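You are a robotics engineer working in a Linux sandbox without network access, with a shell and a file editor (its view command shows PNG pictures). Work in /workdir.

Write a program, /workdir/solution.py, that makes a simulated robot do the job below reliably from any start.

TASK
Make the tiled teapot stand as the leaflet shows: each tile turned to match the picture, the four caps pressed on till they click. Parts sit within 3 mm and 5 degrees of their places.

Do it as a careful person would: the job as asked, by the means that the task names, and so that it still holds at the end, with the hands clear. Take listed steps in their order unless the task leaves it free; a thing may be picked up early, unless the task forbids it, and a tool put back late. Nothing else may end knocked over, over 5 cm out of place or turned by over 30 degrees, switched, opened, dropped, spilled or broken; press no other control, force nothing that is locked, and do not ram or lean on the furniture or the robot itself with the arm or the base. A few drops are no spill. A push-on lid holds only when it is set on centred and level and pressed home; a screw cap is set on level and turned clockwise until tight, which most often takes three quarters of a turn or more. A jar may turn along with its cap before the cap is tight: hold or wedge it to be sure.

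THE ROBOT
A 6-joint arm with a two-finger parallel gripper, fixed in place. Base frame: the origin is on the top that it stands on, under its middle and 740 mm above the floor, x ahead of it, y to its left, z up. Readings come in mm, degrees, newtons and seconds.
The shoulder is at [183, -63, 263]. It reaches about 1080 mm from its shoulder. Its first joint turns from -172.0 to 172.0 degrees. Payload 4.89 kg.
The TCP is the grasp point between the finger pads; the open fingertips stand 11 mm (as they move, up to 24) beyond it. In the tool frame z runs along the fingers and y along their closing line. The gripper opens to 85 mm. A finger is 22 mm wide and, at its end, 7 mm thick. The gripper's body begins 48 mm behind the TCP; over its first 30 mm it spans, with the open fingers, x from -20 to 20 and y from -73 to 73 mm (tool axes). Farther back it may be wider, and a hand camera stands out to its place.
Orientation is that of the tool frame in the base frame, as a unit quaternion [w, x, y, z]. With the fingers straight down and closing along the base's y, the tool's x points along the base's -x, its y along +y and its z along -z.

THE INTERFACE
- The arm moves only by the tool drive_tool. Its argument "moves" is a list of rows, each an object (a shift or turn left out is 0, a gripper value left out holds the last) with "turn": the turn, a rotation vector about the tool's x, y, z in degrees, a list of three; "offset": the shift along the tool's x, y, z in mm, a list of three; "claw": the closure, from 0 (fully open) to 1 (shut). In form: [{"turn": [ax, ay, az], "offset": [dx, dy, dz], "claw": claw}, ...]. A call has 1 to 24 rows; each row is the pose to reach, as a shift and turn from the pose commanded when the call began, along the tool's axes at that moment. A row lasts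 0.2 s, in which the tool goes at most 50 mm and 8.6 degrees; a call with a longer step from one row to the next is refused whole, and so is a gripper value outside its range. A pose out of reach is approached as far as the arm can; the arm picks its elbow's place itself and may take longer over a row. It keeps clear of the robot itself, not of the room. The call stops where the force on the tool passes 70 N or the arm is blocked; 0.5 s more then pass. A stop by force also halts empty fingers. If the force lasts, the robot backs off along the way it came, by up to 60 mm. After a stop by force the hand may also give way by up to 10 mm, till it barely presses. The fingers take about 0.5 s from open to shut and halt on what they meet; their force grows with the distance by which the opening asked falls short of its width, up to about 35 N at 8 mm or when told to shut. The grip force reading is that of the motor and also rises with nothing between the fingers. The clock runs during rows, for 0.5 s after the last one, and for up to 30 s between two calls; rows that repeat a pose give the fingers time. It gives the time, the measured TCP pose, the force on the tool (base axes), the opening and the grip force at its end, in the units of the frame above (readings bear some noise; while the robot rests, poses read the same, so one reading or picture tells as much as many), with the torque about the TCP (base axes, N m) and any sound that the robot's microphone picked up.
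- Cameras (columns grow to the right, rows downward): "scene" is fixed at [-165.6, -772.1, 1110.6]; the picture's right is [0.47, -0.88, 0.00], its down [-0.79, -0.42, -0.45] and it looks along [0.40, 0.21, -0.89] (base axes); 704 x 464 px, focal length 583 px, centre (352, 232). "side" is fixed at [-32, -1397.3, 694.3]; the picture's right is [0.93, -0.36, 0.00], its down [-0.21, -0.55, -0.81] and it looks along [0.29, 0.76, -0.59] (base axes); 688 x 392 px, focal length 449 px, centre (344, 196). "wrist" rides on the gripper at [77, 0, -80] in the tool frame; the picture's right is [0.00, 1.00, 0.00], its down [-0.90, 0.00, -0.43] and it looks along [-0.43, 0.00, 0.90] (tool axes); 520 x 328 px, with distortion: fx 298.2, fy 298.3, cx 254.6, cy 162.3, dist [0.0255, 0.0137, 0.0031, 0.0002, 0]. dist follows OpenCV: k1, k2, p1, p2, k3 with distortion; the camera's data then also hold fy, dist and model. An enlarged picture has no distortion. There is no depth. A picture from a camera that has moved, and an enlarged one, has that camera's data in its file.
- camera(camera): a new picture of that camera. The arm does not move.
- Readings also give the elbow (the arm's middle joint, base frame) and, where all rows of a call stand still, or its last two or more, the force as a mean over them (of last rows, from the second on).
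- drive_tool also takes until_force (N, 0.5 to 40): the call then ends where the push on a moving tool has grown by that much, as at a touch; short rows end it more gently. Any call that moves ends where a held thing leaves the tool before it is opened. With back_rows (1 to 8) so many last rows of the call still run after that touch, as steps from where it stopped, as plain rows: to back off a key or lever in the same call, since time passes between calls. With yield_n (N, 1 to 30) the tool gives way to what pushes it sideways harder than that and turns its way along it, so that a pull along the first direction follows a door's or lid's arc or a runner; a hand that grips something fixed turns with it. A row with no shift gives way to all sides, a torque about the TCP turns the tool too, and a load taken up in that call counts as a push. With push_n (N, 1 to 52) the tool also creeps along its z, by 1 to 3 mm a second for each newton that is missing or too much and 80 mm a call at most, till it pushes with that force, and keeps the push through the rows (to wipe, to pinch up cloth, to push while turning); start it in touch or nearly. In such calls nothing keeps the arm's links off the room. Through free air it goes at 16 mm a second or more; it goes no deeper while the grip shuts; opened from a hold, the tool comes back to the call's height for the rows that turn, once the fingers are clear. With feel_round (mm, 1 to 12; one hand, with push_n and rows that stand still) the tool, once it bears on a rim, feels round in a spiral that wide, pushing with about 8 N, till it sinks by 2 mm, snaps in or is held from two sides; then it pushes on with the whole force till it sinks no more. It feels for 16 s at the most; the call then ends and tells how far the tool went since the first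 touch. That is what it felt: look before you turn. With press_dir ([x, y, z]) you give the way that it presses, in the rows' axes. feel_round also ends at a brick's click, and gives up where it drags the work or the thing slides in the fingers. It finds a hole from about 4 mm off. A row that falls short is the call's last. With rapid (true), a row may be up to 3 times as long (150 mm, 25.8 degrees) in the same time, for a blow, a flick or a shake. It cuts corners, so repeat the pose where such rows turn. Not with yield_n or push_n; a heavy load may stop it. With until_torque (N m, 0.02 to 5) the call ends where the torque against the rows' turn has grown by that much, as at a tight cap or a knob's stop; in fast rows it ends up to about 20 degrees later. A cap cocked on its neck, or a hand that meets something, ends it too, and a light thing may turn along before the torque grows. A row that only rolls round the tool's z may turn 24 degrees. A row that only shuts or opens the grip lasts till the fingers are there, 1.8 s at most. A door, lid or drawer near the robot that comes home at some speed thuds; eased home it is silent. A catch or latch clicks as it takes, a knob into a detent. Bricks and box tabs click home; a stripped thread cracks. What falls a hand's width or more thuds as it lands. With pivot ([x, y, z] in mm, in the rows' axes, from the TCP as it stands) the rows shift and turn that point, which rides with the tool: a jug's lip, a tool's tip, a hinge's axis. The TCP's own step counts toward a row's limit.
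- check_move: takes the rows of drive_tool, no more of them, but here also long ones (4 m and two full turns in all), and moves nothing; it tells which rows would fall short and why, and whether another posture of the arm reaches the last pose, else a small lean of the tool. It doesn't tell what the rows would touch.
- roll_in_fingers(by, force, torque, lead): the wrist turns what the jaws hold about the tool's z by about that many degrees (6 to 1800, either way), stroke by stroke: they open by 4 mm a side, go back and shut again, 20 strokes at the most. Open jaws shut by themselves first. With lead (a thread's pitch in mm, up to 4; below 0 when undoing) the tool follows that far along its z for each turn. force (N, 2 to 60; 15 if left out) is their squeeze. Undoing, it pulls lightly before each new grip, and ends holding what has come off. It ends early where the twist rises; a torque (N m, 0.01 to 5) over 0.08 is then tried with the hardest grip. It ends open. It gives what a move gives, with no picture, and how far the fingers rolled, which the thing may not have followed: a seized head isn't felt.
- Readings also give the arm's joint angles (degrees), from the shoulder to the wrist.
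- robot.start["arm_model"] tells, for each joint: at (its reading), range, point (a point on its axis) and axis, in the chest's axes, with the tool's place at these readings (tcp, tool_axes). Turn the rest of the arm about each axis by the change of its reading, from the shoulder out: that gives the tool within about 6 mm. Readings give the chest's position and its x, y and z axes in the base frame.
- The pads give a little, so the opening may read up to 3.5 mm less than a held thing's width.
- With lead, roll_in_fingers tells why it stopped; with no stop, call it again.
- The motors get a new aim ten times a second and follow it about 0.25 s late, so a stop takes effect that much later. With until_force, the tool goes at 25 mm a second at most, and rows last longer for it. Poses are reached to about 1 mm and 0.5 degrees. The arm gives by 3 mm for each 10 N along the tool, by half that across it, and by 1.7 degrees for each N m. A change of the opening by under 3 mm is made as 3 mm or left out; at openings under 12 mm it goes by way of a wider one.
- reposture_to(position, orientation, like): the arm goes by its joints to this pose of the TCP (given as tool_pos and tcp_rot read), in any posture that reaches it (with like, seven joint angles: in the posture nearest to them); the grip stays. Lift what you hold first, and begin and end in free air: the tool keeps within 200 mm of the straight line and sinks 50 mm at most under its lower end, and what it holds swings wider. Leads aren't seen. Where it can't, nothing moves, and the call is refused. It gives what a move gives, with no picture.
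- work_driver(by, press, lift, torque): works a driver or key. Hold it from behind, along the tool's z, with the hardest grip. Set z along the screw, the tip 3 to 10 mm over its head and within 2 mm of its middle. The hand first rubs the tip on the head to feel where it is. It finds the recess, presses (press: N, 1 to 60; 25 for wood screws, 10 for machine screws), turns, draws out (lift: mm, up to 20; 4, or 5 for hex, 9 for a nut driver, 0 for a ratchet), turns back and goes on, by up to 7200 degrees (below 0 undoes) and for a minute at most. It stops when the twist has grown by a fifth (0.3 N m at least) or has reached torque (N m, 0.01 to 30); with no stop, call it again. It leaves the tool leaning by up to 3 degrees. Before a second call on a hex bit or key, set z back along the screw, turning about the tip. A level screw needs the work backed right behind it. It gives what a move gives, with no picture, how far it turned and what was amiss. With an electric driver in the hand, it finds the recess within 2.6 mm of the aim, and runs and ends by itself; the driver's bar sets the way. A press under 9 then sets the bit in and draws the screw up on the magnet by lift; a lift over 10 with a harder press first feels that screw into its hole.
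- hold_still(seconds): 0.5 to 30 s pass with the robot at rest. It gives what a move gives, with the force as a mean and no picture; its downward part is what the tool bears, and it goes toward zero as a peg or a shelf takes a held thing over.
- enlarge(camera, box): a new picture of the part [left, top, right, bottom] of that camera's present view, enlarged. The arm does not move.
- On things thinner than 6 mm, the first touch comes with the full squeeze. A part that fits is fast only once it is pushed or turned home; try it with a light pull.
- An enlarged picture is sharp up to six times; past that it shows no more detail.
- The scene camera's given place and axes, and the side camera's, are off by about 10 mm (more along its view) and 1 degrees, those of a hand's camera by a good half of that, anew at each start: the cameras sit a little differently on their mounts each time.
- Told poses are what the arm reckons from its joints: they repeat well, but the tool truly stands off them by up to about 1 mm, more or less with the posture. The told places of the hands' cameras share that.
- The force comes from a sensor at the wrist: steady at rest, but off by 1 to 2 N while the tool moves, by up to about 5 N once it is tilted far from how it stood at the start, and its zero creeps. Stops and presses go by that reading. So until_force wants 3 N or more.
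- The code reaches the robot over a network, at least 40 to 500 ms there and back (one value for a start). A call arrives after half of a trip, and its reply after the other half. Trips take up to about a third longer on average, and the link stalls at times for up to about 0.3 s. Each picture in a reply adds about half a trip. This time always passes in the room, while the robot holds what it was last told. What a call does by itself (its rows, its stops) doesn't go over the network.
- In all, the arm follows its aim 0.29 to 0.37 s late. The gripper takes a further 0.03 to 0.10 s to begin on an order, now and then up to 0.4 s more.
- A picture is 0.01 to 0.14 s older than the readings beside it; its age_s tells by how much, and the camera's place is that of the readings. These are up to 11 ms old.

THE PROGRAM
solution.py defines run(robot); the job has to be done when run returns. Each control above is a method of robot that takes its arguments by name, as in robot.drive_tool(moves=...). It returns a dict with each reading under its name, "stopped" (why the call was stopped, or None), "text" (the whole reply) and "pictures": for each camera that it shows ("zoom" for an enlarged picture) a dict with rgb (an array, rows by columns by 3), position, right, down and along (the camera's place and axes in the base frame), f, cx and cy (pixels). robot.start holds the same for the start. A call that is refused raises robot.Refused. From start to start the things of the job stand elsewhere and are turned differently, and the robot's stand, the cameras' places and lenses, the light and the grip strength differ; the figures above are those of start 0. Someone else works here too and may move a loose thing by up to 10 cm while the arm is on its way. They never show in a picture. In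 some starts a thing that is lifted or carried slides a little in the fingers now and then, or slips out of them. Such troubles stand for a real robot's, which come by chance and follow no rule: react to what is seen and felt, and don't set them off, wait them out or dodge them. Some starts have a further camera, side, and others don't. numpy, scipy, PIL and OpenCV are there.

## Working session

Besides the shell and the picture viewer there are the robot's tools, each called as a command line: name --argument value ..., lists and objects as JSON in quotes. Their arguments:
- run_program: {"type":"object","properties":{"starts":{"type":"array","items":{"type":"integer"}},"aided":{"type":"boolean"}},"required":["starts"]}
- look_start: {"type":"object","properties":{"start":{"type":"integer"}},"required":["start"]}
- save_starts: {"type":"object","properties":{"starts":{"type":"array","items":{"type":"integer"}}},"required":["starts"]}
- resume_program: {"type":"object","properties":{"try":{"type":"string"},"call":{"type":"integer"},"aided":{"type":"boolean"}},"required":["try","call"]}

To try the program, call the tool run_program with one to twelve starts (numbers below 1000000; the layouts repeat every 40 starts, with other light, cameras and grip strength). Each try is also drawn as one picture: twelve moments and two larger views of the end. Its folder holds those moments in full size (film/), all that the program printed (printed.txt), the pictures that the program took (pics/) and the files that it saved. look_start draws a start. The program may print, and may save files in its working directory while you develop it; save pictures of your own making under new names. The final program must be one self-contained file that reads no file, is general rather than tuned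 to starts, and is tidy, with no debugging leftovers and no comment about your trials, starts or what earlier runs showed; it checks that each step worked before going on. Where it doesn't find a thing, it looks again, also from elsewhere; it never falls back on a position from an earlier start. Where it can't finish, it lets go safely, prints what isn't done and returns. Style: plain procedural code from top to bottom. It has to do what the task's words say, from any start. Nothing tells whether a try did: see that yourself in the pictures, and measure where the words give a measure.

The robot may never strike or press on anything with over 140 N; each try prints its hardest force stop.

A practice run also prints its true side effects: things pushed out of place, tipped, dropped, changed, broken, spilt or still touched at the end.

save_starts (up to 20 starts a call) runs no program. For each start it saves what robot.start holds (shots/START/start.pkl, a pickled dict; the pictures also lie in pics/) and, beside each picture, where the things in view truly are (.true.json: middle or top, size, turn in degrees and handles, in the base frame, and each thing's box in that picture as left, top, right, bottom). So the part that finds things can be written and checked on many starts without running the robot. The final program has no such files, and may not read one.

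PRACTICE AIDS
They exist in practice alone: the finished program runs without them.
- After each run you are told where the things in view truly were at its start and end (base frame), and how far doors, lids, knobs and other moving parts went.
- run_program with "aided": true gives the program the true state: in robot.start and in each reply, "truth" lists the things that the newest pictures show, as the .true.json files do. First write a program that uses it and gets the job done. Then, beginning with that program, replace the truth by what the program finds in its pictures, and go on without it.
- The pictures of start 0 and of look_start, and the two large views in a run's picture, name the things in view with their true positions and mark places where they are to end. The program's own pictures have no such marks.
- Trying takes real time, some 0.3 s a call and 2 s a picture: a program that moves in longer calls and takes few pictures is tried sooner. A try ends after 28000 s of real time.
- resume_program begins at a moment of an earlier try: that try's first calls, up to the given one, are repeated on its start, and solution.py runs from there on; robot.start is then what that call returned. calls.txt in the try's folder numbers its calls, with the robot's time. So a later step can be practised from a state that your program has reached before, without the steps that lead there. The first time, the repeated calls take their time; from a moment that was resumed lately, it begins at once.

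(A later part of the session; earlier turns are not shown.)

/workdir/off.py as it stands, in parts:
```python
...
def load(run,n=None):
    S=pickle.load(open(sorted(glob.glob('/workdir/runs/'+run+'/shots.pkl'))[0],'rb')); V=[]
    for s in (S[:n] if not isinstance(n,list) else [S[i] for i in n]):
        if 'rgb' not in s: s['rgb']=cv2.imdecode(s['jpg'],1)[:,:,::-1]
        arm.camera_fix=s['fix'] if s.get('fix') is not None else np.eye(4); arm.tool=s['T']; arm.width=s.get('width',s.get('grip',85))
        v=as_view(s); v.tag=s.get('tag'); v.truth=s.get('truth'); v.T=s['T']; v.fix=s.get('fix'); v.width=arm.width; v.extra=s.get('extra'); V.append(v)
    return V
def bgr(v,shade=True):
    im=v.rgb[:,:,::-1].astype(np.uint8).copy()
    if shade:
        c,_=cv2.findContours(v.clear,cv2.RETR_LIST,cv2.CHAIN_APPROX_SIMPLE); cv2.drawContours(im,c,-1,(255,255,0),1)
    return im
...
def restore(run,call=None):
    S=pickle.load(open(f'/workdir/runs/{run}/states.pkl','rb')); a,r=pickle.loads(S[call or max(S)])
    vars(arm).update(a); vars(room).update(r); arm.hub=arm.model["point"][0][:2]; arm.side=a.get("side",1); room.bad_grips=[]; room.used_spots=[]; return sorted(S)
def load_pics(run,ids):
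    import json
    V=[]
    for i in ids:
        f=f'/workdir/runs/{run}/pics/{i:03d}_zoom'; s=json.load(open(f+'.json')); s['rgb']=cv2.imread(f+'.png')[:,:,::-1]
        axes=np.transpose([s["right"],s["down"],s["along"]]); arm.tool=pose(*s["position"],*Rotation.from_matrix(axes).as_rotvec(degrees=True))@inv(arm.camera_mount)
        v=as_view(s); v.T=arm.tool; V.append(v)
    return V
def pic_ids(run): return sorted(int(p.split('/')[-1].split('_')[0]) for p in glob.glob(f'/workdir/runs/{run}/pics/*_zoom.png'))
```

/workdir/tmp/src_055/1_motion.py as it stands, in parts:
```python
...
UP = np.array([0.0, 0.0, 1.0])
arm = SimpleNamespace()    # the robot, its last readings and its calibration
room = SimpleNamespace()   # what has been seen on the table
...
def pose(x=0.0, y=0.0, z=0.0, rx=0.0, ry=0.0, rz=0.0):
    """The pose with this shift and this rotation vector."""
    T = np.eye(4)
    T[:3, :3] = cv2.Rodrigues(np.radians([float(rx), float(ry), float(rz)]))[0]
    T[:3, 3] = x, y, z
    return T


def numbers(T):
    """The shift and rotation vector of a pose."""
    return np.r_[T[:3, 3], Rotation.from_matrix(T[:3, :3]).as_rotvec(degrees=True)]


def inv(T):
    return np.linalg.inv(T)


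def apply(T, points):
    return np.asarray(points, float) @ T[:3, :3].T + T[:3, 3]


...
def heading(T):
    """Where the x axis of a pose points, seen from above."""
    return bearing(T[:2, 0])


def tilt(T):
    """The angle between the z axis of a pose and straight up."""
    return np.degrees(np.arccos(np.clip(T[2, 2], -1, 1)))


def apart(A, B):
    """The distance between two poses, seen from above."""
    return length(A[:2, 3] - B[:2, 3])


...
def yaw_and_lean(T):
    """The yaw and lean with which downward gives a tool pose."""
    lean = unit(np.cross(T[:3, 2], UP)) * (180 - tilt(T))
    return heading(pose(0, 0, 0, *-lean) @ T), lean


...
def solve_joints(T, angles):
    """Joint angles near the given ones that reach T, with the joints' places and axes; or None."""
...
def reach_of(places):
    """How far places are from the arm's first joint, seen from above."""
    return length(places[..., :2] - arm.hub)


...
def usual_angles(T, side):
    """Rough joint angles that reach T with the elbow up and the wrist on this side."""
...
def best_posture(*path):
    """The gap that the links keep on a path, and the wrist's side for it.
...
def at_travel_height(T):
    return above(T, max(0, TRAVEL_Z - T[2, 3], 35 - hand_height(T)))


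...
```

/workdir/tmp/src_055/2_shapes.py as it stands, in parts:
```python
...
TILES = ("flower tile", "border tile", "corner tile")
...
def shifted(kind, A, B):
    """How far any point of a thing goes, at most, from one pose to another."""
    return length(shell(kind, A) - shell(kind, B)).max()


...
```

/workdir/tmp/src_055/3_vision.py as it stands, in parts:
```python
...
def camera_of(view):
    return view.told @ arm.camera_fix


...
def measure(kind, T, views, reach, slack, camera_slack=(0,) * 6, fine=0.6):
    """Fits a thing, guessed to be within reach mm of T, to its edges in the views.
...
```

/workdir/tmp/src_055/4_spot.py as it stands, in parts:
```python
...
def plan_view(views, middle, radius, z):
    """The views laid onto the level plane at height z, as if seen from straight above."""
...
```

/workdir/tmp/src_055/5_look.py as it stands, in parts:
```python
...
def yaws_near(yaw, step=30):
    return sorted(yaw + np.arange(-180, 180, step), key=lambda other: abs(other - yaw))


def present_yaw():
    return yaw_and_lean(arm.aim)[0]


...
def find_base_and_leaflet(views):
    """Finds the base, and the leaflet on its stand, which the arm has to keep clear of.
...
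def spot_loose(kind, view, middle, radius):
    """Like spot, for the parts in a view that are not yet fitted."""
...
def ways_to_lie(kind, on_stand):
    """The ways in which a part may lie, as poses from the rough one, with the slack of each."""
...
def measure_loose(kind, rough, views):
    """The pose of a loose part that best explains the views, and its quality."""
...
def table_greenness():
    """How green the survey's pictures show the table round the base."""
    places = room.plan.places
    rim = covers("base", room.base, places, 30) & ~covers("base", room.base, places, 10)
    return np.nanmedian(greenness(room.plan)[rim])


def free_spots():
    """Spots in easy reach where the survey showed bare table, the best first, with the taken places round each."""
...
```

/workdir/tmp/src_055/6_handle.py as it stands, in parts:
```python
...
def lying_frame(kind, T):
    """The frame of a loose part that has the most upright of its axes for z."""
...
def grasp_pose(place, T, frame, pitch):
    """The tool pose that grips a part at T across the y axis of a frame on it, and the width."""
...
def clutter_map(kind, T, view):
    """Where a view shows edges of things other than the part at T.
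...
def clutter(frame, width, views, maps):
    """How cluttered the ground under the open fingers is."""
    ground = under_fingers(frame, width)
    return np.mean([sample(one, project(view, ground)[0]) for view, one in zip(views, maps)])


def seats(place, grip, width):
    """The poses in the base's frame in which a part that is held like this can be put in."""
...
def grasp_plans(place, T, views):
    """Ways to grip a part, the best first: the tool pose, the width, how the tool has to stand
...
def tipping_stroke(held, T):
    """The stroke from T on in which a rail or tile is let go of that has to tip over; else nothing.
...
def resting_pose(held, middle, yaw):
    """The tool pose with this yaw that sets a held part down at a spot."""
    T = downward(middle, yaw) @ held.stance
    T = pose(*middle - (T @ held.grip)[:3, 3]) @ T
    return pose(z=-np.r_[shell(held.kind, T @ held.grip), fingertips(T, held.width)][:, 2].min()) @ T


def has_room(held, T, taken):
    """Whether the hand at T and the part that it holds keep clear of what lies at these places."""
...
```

View /workdir/tmp/a.png

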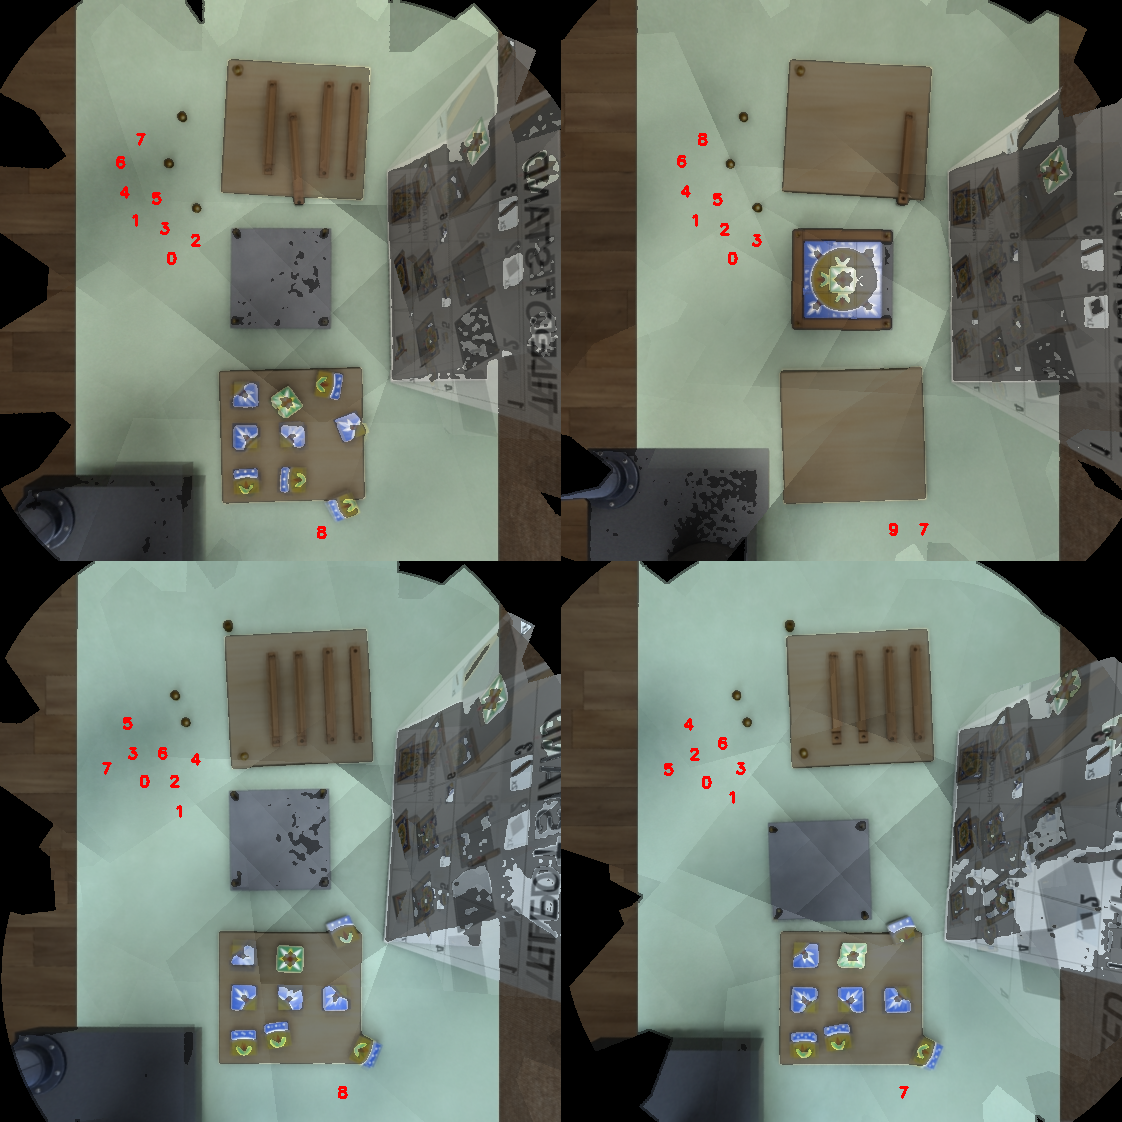

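```bash
cd /workdir && cat > tmp/fs3.py <<'E'
import sys; sys.path.insert(0,'/workdir')
from off import *
run,like='055_start33','056_start33'
restore(like); arm.held=None; arm.side=1; arm.width=85
V=load_pics(run,pic_ids(run)[-21:-8]); room.plan=plan_view(V,room.middle,560,0)
arm.width=17; v=load_pics(run,[1451])[0]
grasp=pose(z=-40)@v.T; print(numbers(grasp), yaw_and_lean(grasp), arm.hub)
T=pose(418,-807,16,rz=-85)
arm.aim=arm.tool=v.T; arm.angles=solve_joints(v.T,usual_angles(v.T,1))[0]; print(arm.angles)
for st in (50,-50):
    held=arm.held=SimpleNamespace(kind='rail',width=18,grasp=grasp,stance=pose(rx=st),grip=inv(grasp)@T,direct=False)
    for middle,taken in free_spots():
        poses=[(yaw,resting_pose(held,middle,yaw)) for yaw in yaws_near(present_yaw(),15)]
        ok=[(y,P) for y,P in poses if has_room(held,P,taken)]
        print(st,middle,[(round(y),round(max(-99,best_posture(at_travel_height(pose(z=30)@P),P,*tipping_stroke(held,P))[0]))) for y,P in ok])
E
python tmp/fs3.py; grep -n "free spot\|set down\|plan cost.*False" runs/056_start33/log.txt | cut -c1-200
```

```text
[ 416.41 -789.05   40.77 -121.8  -132.28    0.24] (np.float64(94.72273870002736), array([ 0.02,  0.24, -0.  ])) [60.  0.]
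[-74.54  64.49   0.    43.8  108.21  90.23  10.73]
50 [  74.05 -610.31    0.  ] []
50 [   0.05 -686.31    0.  ] []
50 [  58.05 -668.31    0.  ] []
50 [ 122.05 -646.31    0.  ] []
50 [ -19.95 -744.31    0.  ] []
50 [  44.05 -728.31    0.  ] []
50 [ -27.95 -804.31    0.  ] []
50 [456.05 -70.31   0.  ] []
50 [  14.05 -848.31    0.  ] []
50 [396.05 -70.31   0.  ] []
-50 [  74.05 -610.31    0.  ] []
-50 [   0.05 -686.31    0.  ] []
-50 [  58.05 -668.31    0.  ] [(50, -99)]
-50 [ 122.05 -646.31    0.  ] []
-50 [ -19.95 -744.31    0.  ] []
-50 [  44.05 -728.31    0.  ] []
-50 [ -27.95 -804.31    0.  ] []
-50 [456.05 -70.31   0.  ] []
-50 [  14.05 -848.31    0.  ] []
-50 [396.05 -70.31   0.  ] []
94:[ 418| 77] plan cost 289.58 yaw 176.28 lean 20.0 stance [ 0. 20.  0.] False room 24.16
104:[ 439| 81] plan cost 316.65 yaw 86.61 lean 30.0 stance [ 0. 30.  0.] False room 3.28
107:[ 460| 83] free spot [  74.05 -610.31    0.  ] 0.09 0.09 0.11
108:[ 467| 83] set down 2.81 [  74.14 -610.32    9.39] 0.24
164:[ 680|116] plan cost 270.09 yaw 90.17 lean 0.0 stance [0. 0. 0.] False room 65.74
167:[ 698|118] free spot [  74.05 -610.31    0.  ] 0.09 0.09 0.11
168:[ 704|118] set down -0.14 [  74.38 -610.41    6.49] 0.12
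288:[1092|179] free spot [  74.05 -610.31    0.  ] 0.09 0.08 0.09
289:[1097|179] set down 5.03 [  74.01 -610.38   11.06] 0.39
335:[1232|199] plan cost 335.04 yaw -105.0 lean 20.0 stance [ 0. 20.  0.] False room 291.88
339:[1253|202] free spot [  74.05 -610.31    0.  ] 0.09 0.09 0.11
340:[1260|202] set down -0.46 [  73.87 -610.9     5.56] 0.26
```

```bash
cd /workdir && cat > pm.py <<'E'
import glob,cv2,numpy as np,sys
run=sys.argv[1]; a,b,st=map(int,sys.argv[2:5]); w=int(sys.argv[5]) if len(sys.argv)>5 else 200
P=sorted(glob.glob(f'runs/{run}/pics/*zoom*.png'),key=lambda p:int(p.split('/')[-1].split('_')[0])); print(len(P))
ims=[]; c=1600//w
for k in range(a,min(b,len(P)),st):
    im=cv2.resize(cv2.imread(P[k]),(w,int(w*.63)),interpolation=cv2.INTER_AREA); cv2.putText(im,str(k),(5,18),0,0.6,(0,0,255),2); ims.append(im)
while len(ims)%c: ims.append(ims[0]*0)
cv2.imwrite('tmp/a.png',np.vstack([np.hstack(ims[i:i+c]) for i in range(0,len(ims),c)]))
E
python pm.py 055_start32 84 172 1
```

```text
285
```

View /workdir/tmp/a.png

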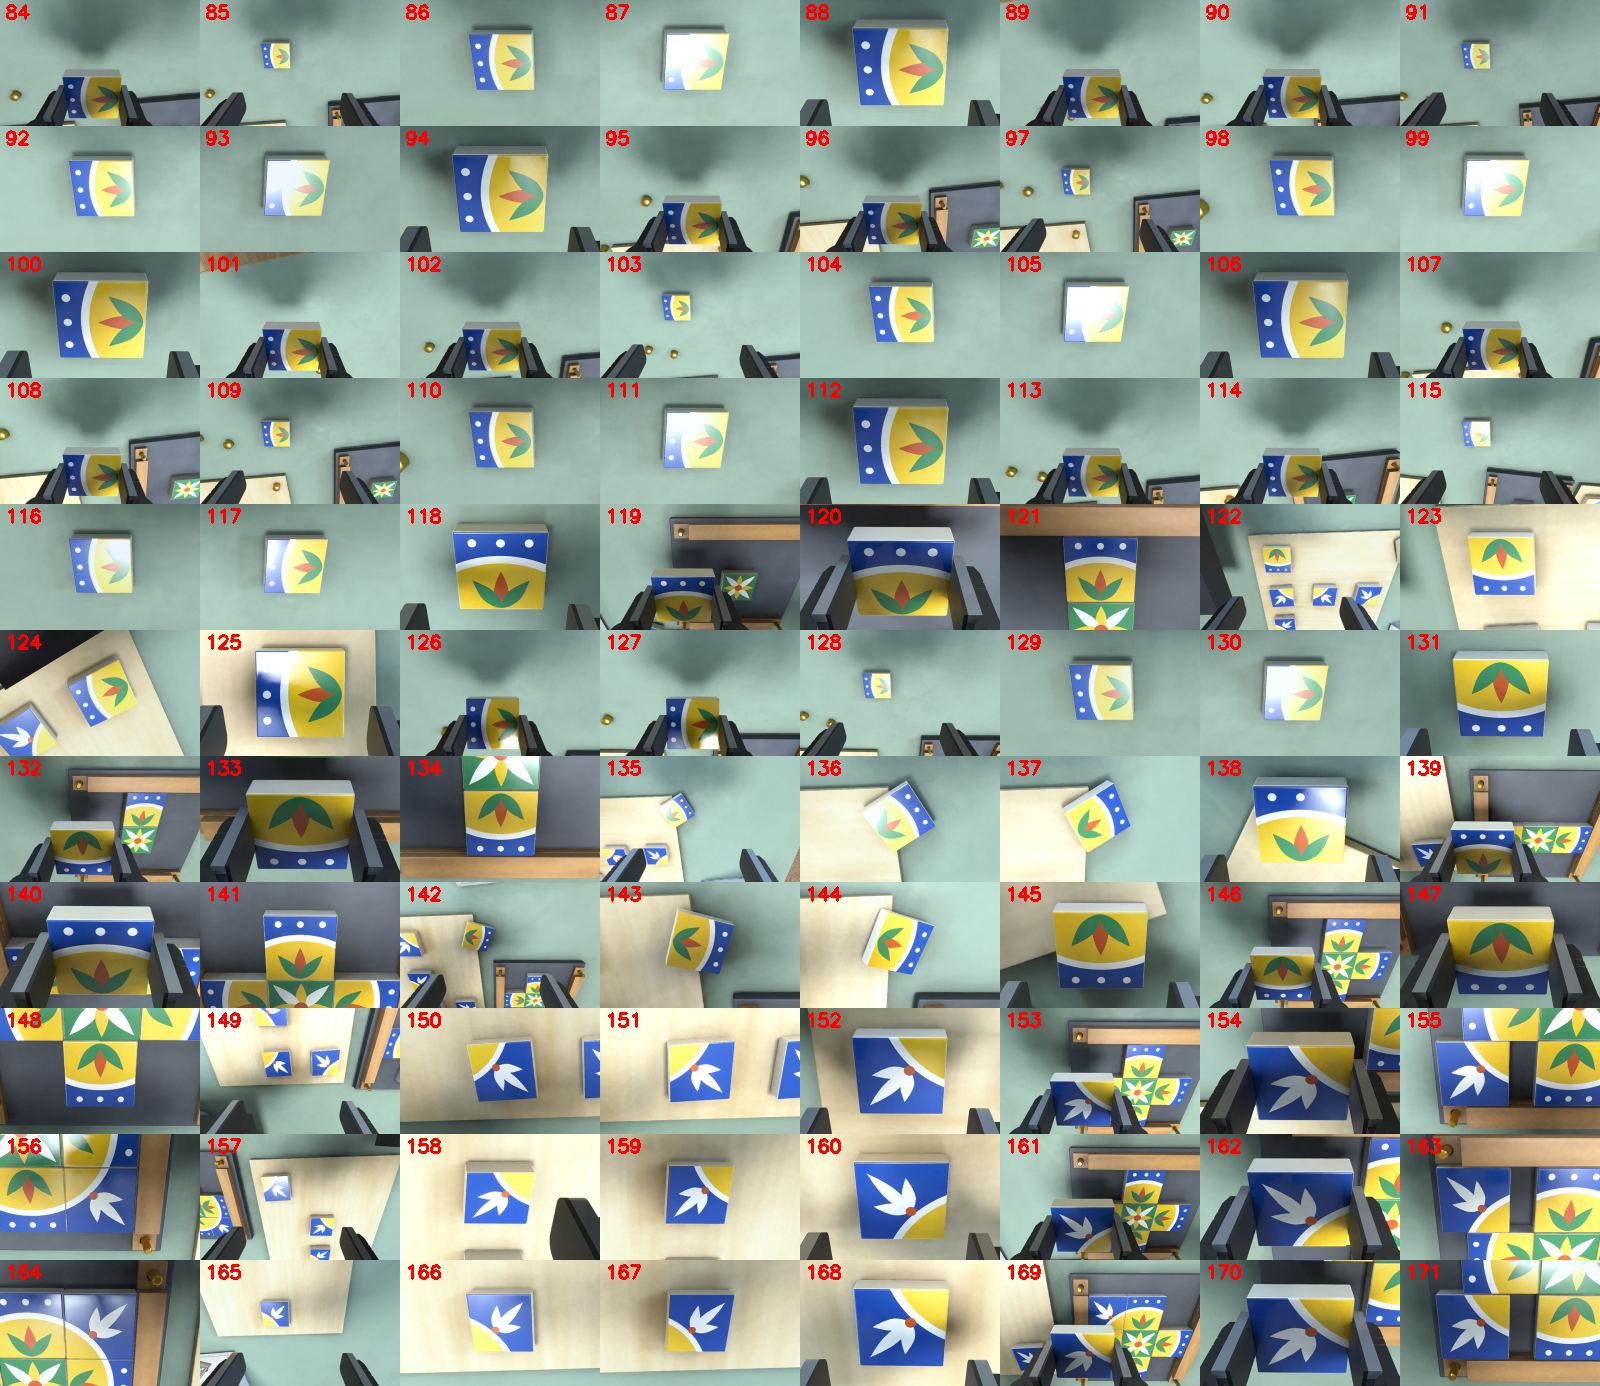

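```bash
cd /workdir && cat > tmp/g1.py <<'E'
import sys; sys.path.insert(0,'/workdir')
from off import *
import off
run,like='055_start32','056_start32'
restore(like); arm.held=None; arm.side=1; arm.width=85
ids=pic_ids(run)
V=load_pics(run,ids[25:37]); find_base_and_leaflet(V); room.plan=plan_view(V,room.middle,560,0); print(table_greenness())
for p in room.places[3:]: p.seen=None
place=room.places[3]; ims=[]
for k in (85,91,97,103,109,115):
    V=load_pics(run,ids[k:k+3]); arm.aim=arm.tool
    rough=spot_loose('border tile',V[0],apply(camera_of(V[0]),210*UP),200)[0][1]
    T,q=measure_loose('border tile',rough,V[1:]); print(k,numbers(T),q,present_yaw())
    fr=lying_frame('border tile',T); maps=[clutter_map('border tile',T,v) for v in V[1:]]
    print([[round(200*clutter(fr@pose(rz=t),47.4,[v],[m])) for v,m in zip(V[1:],maps)] for t in (0,90)])
    g=grasp_plans(place,T,V[1:]); next(g); next(g)
    for v,m in zip(V[1:],maps):
        im=bgr(v,False); im[m==1]=(255,0,255); im[m>1]=(0,0,255); ims.append(cv2.resize(im,(390,246)))
cv2.imwrite('/workdir/tmp/a.png',np.vstack([np.hstack(ims[i:i+4]) for i in range(0,len(ims),4)]))
E
python tmp/g1.py | grep -v lies
```

```text
[   0|  0] base [0.79, 0.1, 0.11] [ 249.63 -513.51    0.      0.      0.     87.99]
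0.14984953
85 [  15.48 -693.71    7.18   -0.     -0.    -98.9 ] 0.7891566265060241 170.91886340873654
[[19, 23], [0, 8]]
[   0|  0] plan cost 271.86 yaw 171.1 lean 0.0 stance [0. 0. 0.] False room 438.24
[   0|  0] plan cost 276.35 yaw -8.9 lean 0.0 stance [0. 0. 0.] False room 400.99
91 [  11.34 -673.18    7.04   -0.     -0.    -98.96] 0.8524096385542169 170.91074097919847
[[21, 23], [0, 8]]
[   0|  0] plan cost 271.71 yaw 171.04 lean 0.0 stance [0. 0. 0.] False room 417.71
[   0|  0] plan cost 276.2 yaw -8.96 lean 0.0 stance [0. 0. 0.] False room 403.66
97 [  95.43 -708.93    6.93   -0.     -0.    -99.36] 0.8734939759036144 170.92625225461134
[[15, 23], [0, 8]]
[   0|  0] plan cost 271.79 yaw 170.64 lean 0.0 stance [0. 0. 0.] False room 391.36
[   0|  0] plan cost 276.27 yaw -9.36 lean 0.0 stance [0. 0. 0.] False room 325.88
103 [  -8.57 -771.33    6.86   -0.     -0.    -99.55] 0.7289156626506024 170.41504016197783
[[20, 23], [0, 15]]
[   0|  0] plan cost 275.31 yaw 170.45 lean 0.0 stance [0. 0. 0.] False room 498.07
[   0|  0] plan cost 279.8 yaw -9.55 lean 0.0 stance [0. 0. 0.] False room 429.08
109 [  94.86 -709.12    7.13   -0.     -0.    -99.49] 0.8885542168674698 170.41938331845267
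[[17, 17], [0, 8]]
[   0|  0] plan cost 271.87 yaw 170.51 lean 0.0 stance [0. 0. 0.] False room 391.87
[   0|  0] plan cost 276.36 yaw -9.49 lean 0.0 stance [0. 0. 0.] False room 326.53
115 [  67.23 -628.92    7.1     0.      0.    -84.45] 0.9307228915662651 -174.47764486140895
[[23, 23], [3, 0]]
[   0|  0] plan cost 193.17 yaw -84.45 lean 0.0 stance [0. 0. 0.] True room 383.34
[   0|  0] plan cost 218.7 yaw -84.45 lean 0.0 stance [0. 0. 0.] True room 386.5
```

View /workdir/tmp/a.png

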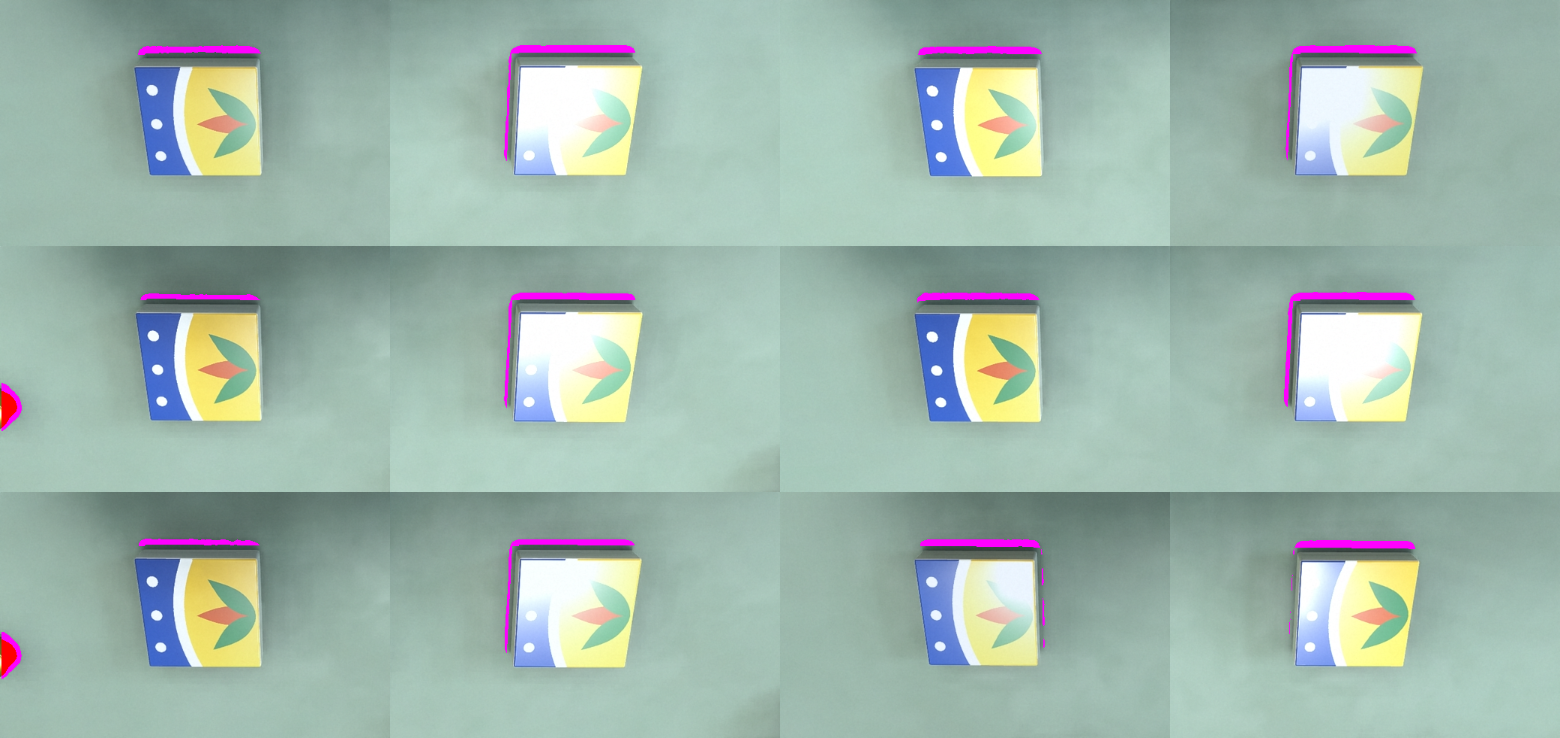

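```bash
cd /workdir && cat >> tmp/g1.py <<'E'
print(arm.model['range'])
T=pose(15.48,-693.71,7.18,rz=-98.9)
for t in (0,180):
    g,w=grasp_pose(place,T,lying_frame('border tile',T)@pose(rz=t),0)
    print(t,'pick',best_posture(g),usual_angles(g,1),'seats',len(list(seats(place,inv(g)@T,w))), usual_angles(room.base@place.pose@inv(inv(g)@T),1))
E
python tmp/g1.py | tail -9; grep -n "" runs/055_start31/printed.txt; python - <<'E'
L=[l.split() for l in open('/workdir/runs/055_start31/calls.txt')]
print(set(len(l) for l in L)); print([ (l[0],l[1],l[3]) for l in L if l[3] not in('drive_tool','check_move','enlarge')])
E
python pm.py 055_start31 48 240 2
```

```text
[[-170.  170.]
 [ -95.  112.]
 [   0.    0.]
 [   2.  164.]
 [ -66.  273.]
 [-170.  170.]
 [-175.  175.]]
0 pick (np.float64(4.422866405289625), 1) [-104.79   44.75    0.     90.51  135.25   90.    174.11] seats 1 [-83.1   27.98   0.   124.04 152.02  90.     8.91]
180 pick (np.float64(64.96440194263181), 1) [-104.79   44.75    0.     90.51  135.25   90.     -5.89] seats 0 [ -83.1    27.98    0.    124.04  152.02   90.   -171.09]
1:A step failed: the pictures of the base do not agree.
2:A step failed: the arm did not get there: stopped in row 1: the force on the tool passed its limit at 70 N (the readings are from after the stop); the commanded pose is now the measured one.
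3:The stand is finished.
{4}
[('471', '750.0', 'reposture_to'), ('685', '1087.3', 'reposture_to'), ('759', '1215.9', 'reposture_to'), ('808', '1292.3', 'reposture_to'), ('840', '1360.4', 'reposture_to'), ('846', '1371.0', 'reposture_to'), ('877', '1434.6', 'reposture_to'), ('883', '1445.2', 'reposture_to'), ('915', '1500.8', 'reposture_to'), ('921', '1511.2', 'reposture_to')]
215
```

View /workdir/tmp/a.png

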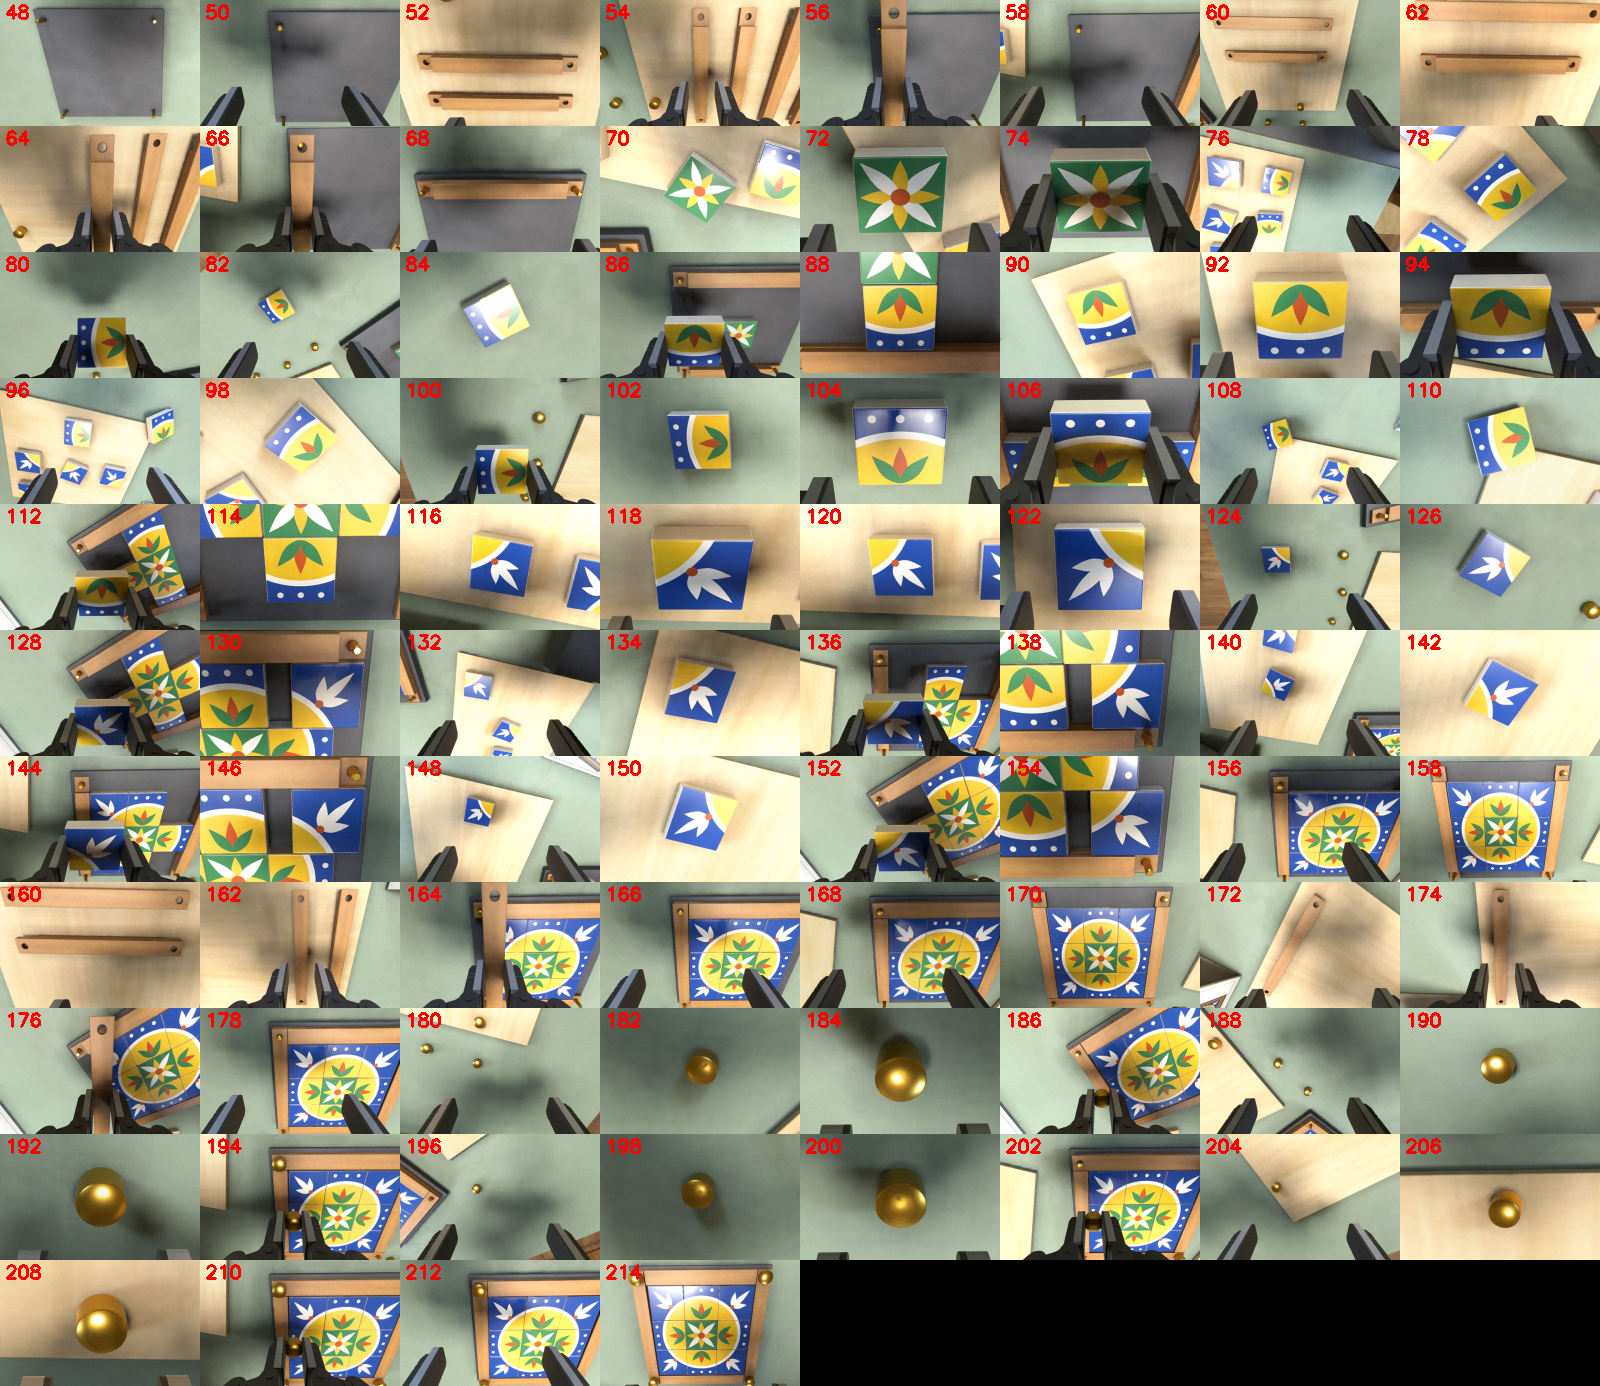

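```bash
cd /workdir && python pm.py 055_start31 115 123 1 400; sed -n 455,482p runs/055_start31/calls.txt | tr '\n' ';'; cat > tmp/g2.py <<'E'
import sys; sys.path.insert(0,'/workdir')
from off import *
run,like='055_start31','056_start31'
restore(like); arm.held=None; arm.side=1; arm.width=56
ids=pic_ids(run); print()
for k in range(115,124):
    v=load_pics(run,[ids[k]])[0]; s=solve_joints(v.T,usual_angles(v.T,1)); print(k,ids[k],v.T[:3,3],yaw_and_lean(v.T),s and s[0],reach_of(v.T[:3,3]))
E
python tmp/g2.py
```

```text
215
455 728.2 s check_move;456 731.1 s drive_tool;457 731.3 s enlarge;458 731.9 s enlarge;459 732.3 s check_move;460 735.4 s drive_tool;461 735.6 s enlarge;462 737.5 s drive_tool;463 737.7 s check_move;464 740.8 s drive_tool;465 741.0 s enlarge;466 742.5 s drive_tool;467 745.0 s drive_tool;468 746.6 s drive_tool;469 746.9 s check_move;470 748.9 s drive_tool;471 750.0 s reposture_to;472 750.2 s enlarge;473 750.8 s enlarge;474 751.2 s check_move;475 753.4 s drive_tool;476 753.7 s enlarge;477 755.4 s drive_tool;478 755.7 s check_move;479 760.8 s drive_tool;480 761.0 s enlarge;481 762.4 s drive_tool;482 764.5 s drive_tool;
115 504 [ 232.16 -249.61  142.09] (np.float64(13.270114278551478), array([ 0.09,  0.06, -0.  ])) [-81.59 -11.63   0.   150.45 138.72  90.05  85.14] 303.22261589326376
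116 505 [ 232.16 -249.6   141.99] (np.float64(13.25639254440766), array([ 0.09,  0.06, -0.  ])) [-81.59 -11.62   0.   150.46 138.75  90.05  85.16] 303.2143452247651
117 508 [ 255.48 -180.38  142.01] (np.float64(-46.37656224031338), array([ 0.15,  0.24, -0.  ])) [-72.75 -19.96   0.   155.17 134.99  90.19 153.63] 265.98573586380917
118 512 [ 224.79 -209.09   75.39] (np.float64(2.790039768061955), array([-0.75, 13.01,  0.  ])) [-69.64   4.85   0.   155.24 156.2  102.45 107.99] 266.21873303769326
119 519 [ 223.92 -251.88  134.7 ] (np.float64(2.892140970452627), array([-0.04, -0.11,  0.  ])) [-83.51 -10.72   0.   151.56 140.9   89.9   93.6 ] 300.5182775305252
120 520 [ 223.82 -251.88  134.7 ] (np.float64(2.892140502320366), array([-0.04, -0.11,  0.  ])) [-83.53 -10.73   0.   151.57 140.89  89.9   93.57] 300.46458379811514
121 524 [ 245.5  -169.81  142.3 ] (np.float64(-27.25109741642023), array([ 0.03, -0.14,  0.  ])) [-74.82 -24.41   0.   157.12 132.72  89.86 132.43] 251.49304805589531
122 528 [ 220.22 -213.25   79.88] (np.float64(92.24110576433291), array([ 9.84,  0.57, -0.  ])) [-83.76   0.05   0.   153.98 144.19  89.5    3.95] 266.735819534429
123 535 [  58.84 -711.25  103.74] (np.float64(92.3292471244482), array([ 0.16, -0.12,  0.  ])) [-100.99   41.92    0.     84.58  126.32   89.91  -13.32] 711.2528992364519
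```

View /workdir/tmp/a.png

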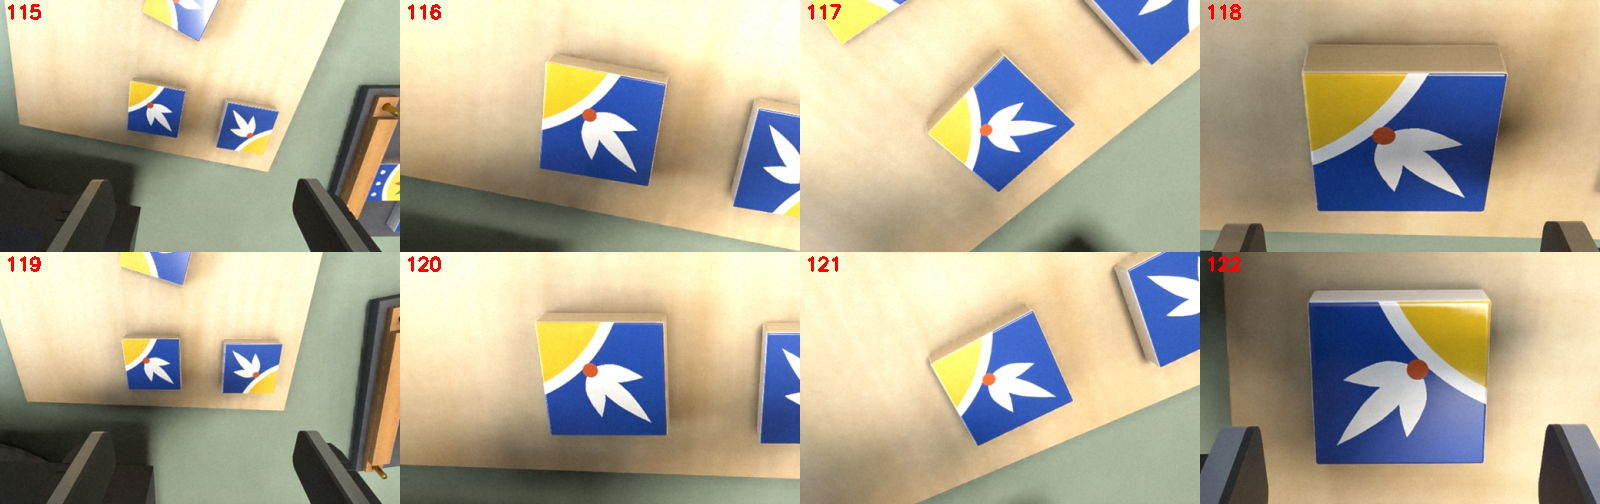

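```bash
cd /workdir && cat > tmp/g3.py <<'E'
import sys; sys.path.insert(0,'/workdir')
from off import *
run,like='055_start31','056_start31'
restore(like); arm.held=None; arm.side=1; arm.width=85
ids=pic_ids(run); kind='corner tile'
print(numbers(arm.camera_fix))
for k in (115,119):
    V=load_pics(run,ids[k:k+3]); arm.aim=arm.tool
    rough=min(spot_loose(kind,V[0],np.array([220,-210,16.]),200),key=lambda f:apart(f[1],pose(220,-210)))[1]
    T,q=measure_loose(kind,rough,V[1:]); print(k,numbers(rough),T[:3,3],tilt(T),q)
    for lie,slack in ways_to_lie(kind,False):
        T,q=measure(kind,rough@lie,V[1:],6,slack); print('    ',T[:3,3],tilt(T),T[:3,2],q)
E
python tmp/g3.py; grep -h "^\[.*->" runs/05[46]_*/log.txt | wc -l; grep -h -B2 "^\[.*->" runs/05[46]_*/log.txt | grep -A2 "examine.*tile" | grep -e "->" | sed 's/.*-> //' | python -c "
import sys,re,numpy as np
R=np.array([[float(x) for x in re.findall(r'-?\d+\.?\d*(?:e[-+]\d+)?',l)][:6] for l in sys.stdin]); R=R[R[:,5]>0.6]
print(len(R)); print(np.histogram(R[:,4],[0,0.1,3,4,6,8,10,12,14,16,20,25,40,90]))
np.set_printoptions(precision=2,suppress=True); print(R[(R[:,4]>0.1)&(R[:,4]<9)]); f=R[R[:,4]<0.1]; print(np.histogram(f[:,2],np.arange(3,23)))"
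```

```text
[-1.97 -3.43  5.12 -0.74 -0.14  0.45]
[   0|  0]    lies [(4, 0.73, 1), (3, 0.73, 1), (3, 0.72, 1), (3, 0.72, 1), (3, 0.72, 1), (3, 0.71, 1), (3, 0.71, 1)]
115 [ 220. -210.   20.    0.    0.  180.] [ 217.47 -209.72   12.  ] 3.064922847473116 0.7333333333333333
     [ 217.4  -209.57   11.81] 2.778295489833999 [ 0.04 -0.02  1.  ] 0.7125
     [ 217.5  -209.77   12.08] 3.4002350517611806 [0.06 0.02 1.  ] 0.725
     [ 217.47 -209.72   12.  ] 3.064922847473116 [0.05 0.01 1.  ] 0.7333333333333333
     [ 217.76 -209.6    12.49] 2.5194514978716156 [ 0.03 -0.03  1.  ] 0.7208333333333333
     [ 217.65 -209.55   12.27] 2.784842898357736 [ 0.04 -0.03  1.  ] 0.7208333333333333
     [ 217.43 -209.53   11.87] 2.973505245034739 [ 0.04 -0.03  1.  ] 0.7125
     [ 217.33 -209.71   11.76] 3.582126339263749 [0.06 0.02 1.  ] 0.7333333333333333
[   0|  0]    lies [(0, 1.0, 1), (0, 1.0, 1), (0, 1.0, 1), (0, 1.0, 1), (0, 1.0, 1), (0, 1.0, 1), (0, 1.0, 1)]
119 [ 220. -210.   20.    0.    0.  180.] [ 220.17 -210.02   16.51] 0.0 1.0
     [ 220.17 -210.02   16.51] 0.06558708582333353 [ 0. -0.  1.] 1.0
     [ 220.17 -210.03   16.51] 0.07787360134510898 [0. 0. 1.] 1.0
     [ 220.17 -210.02   16.51] 0.022729418254925735 [0. 0. 1.] 1.0
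     [ 220.17 -210.01   16.51] 0.05301019311750629 [ 0. -0.  1.] 1.0
     [ 220.17 -210.01   16.5 ] 0.11410404262241773 [ 0. -0.  1.] 1.0
     [ 220.16 -210.01   16.51] 0.1284588837061342 [ 0. -0.  1.] 1.0
     [ 220.16 -210.02   16.51] 0.10736530882001995 [0. 0. 1.] 1.0
800
195
(array([169,   1,   0,   0,   0,   0,   0,   9,   8,   6,   2,   0,   0]), array([ 0. ,  0.1,  3. ,  4. ,  6. ,  8. , 10. , 12. , 14. , 16. , 20. ,
       25. , 40. , 90. ]))
[[ 220.33 -345.49   15.84    2.47    2.09    0.94]]
(array([ 0,  0,  0, 36, 15,  0,  0,  0,  0,  0,  0,  5, 79, 31,  2,  0,  0,
        1,  0]), array([ 3,  4,  5,  6,  7,  8,  9, 10, 11, 12, 13, 14, 15, 16, 17, 18, 19,
       20, 21, 22]))
```

```bash
cd /workdir && cat runs/055_start31/pics/505_zoom.json runs/055_start31/pics/508_zoom.json; echo; cat > tmp/g4.py <<'E'
import sys; sys.path.insert(0,'/workdir')
from off import *
run,like='055_start31','056_start31'
restore(like); arm.held=None; arm.side=1; arm.width=85
ids=pic_ids(run); kind='corner tile'
V=load_pics(run,ids[115:118]); arm.width=56; V+=load_pics(run,[ids[118]])
rough=pose(220,-210,20,rz=180)
T,q=measure_loose(kind,rough,V[1:3])
for v in V[1:]:
    P,q=measure(kind,pose(220,-210,16,rz=182),[v],6,(6,6,6,10,10,8)); print(P[:3,3],heading(P),tilt(P),q)
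for sl in ((2, 2, 0.5, 0.3, 0.3, 1),(2,2,2,2,2,1)):
    P,q=measure(kind,T,V[3:],3,sl); print(numbers(inv(T)@P),shifted(kind,P,T),q)
R=[]
for run in sorted(os.listdir('/workdir/runs')):
    if run[:3] not in ('054','056'): continue
    S=pickle.load(open(f'/workdir/runs/{run}/shots.pkl','rb')); n=[i for i,s in enumerate(S) if s['tag']=='pregrasp' and s.get('extra') and s['extra'][0] in TILES]; del S
    for i,v in zip(n,load(run,n)):
        kind,T=v.extra; arm.camera_fix=v.fix
        P,q=measure(kind,T,[v],3,(2,2,2,2,2,1)); R.append((shifted(kind,P,T),q,(P-T)[2,3],tilt(inv(T)@P)))
        if R[-1][0]>1.5: print(run,i,np.array(R[-1]),T[:3,3],tilt(T))
R=np.array(R); print(len(R),np.percentile(R,[1,10,50,90,99],axis=0))
E
python tmp/g4.py
```

```text
{"position": [306.2, -232.1, 219.8], "right": [0.2282, -0.9736, -0.0018], "down": [-0.8785, -0.2067, 0.4308], "along": [-0.4198, -0.0967, -0.9024], "f": 652.4, "cx": 382.0, "cy": 206.0, "age_s": 0.028}{"position": [308.4, -235.5, 219.5], "right": [-0.7247, -0.6891, 0.0011], "down": [-0.6203, 0.653, 0.4346], "along": [-0.3002, 0.3143, -0.9006], "f": 593.1, "cx": 119.7, "cy": 207.1, "age_s": 0.037}
[   0|  0]    lies [(4, 0.73, 1), (3, 0.73, 1), (3, 0.72, 1), (3, 0.72, 1), (3, 0.72, 1), (3, 0.71, 1), (3, 0.71, 1)]
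[ 219.53 -209.7    15.4 ] -178.16835148220753 0.257445951756024 1.0
[ 219.39 -210.47   15.95] -178.10031221771035 0.4358145471465775 1.0
[ 219.7  -210.02   15.47] -178.11556740851935 0.2003528932646326 1.0
[ 0.83  0.59  0.25 -0.06  0.27 -0.92] 1.6082628986936338 0.9583333333333334
[-1.33  0.46  2.73 -0.44  2.42 -0.75] 4.411098908398855 1.0
054_start164 55 [2.52 0.08 1.98 0.67] [ 218.27 -175.33   15.56] 0.07063631997515303
054_start165 146 [ 1.53  1.   -0.83  0.17] [188.61 124.04  16.4 ] 0.08163852854815383
054_start167 136 [ 3.76  1.   -2.46  1.41] [128.38 186.25  19.02] 1.9386967527301893
054_start177 86 [4.42 0.05 2.6  3.6 ] [ 97.31 489.35  13.87] 16.485190304359282
187 [[ 0.03  0.07 -0.89  0.01]
 [ 0.07  0.95 -0.46  0.03]
 [ 0.21  1.   -0.03  0.1 ]
 [ 0.64  1.    0.2   0.2 ]
 [ 2.69  1.    1.01  1.42]]
```

```bash
cd /workdir && grep -n "TROUBLE\|=====\|set down" runs/056_start37/log.txt | cut -c1-130
```

```text
5:[ 120| 24] ===== rail [  0. -82.] call 76
27:[ 236| 39] ===== rail [ 0. 82.] call 131
43:[ 300| 48] ===== flower tile [0. 0.] call 171
55:[ 342| 55] ===== border tile [ 0. 48.] call 201
63:[ 381| 61] set down 0.19 [  84.74 -607.48    6.81] 0.27
75:[ 426| 68] ===== border tile [ -0. -48.] call 257
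83:[ 464| 74] set down 0.28 [  85.1  -606.69    6.86] 0.18
95:[ 506| 81] ===== border tile [48.  0.] call 311
103:[ 533| 85] TROUBLE the arm stopped on its way: stopped in row 13: the held thing left the tool; the commanded pose is now the 
104:[ 535| 85] ===== border tile [48.  0.] call 329
123:[ 622|102] ===== border tile [-48.   0.] call 387
271:[1272|279] TROUBLE the fingers met something on their way round the face-down tile
272:[1272|279] ===== border tile [-48.   0.] call 840
406:[1852|436] set down 0.46 [  98.61 -568.33   24.98] 98.22
424:[1924|447] ===== corner tile [48. 48.] call 1293
443:[1999|460] ===== corner tile [-48.  48.] call 1344
457:[2052|468] ===== corner tile [-48. -48.] call 1380
465:[2076|472] TROUBLE the arm did not get there: stopped in row 10: the held thing left the tool; the commanded pose is now the m
466:[2078|472] ===== corner tile [-48. -48.] call 1396
481:[2131|480] ===== corner tile [ 48. -48.] call 1433
495:[2185|488] ===== rail [-82.   0.] call 1469
520:[2270|498] TROUBLE the fingertips met something on the stand
521:[2270|498] ===== rail [-82.   0.] call 1519
567:[2510|514] TROUBLE the rail does not lie flat in its place
568:[2510|514] ===== rail [-82.   0.] call 1657
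597:[2621|526] ===== rail [82.  0.] call 1719
624:[2711|538] ===== cap [82. 82.] call 1773
642:[2769|546] ===== cap [-82.  82.] call 1807
661:[2835|554] ===== cap [-82. -82.] call 1843
674:[2896|562] set down -1.64 [  99.24 -567.84    4.44] 0.64
692:[2958|570] ===== cap [ 82. -82.] call 1911
711:[3033|578] ===== None None call 1949
```

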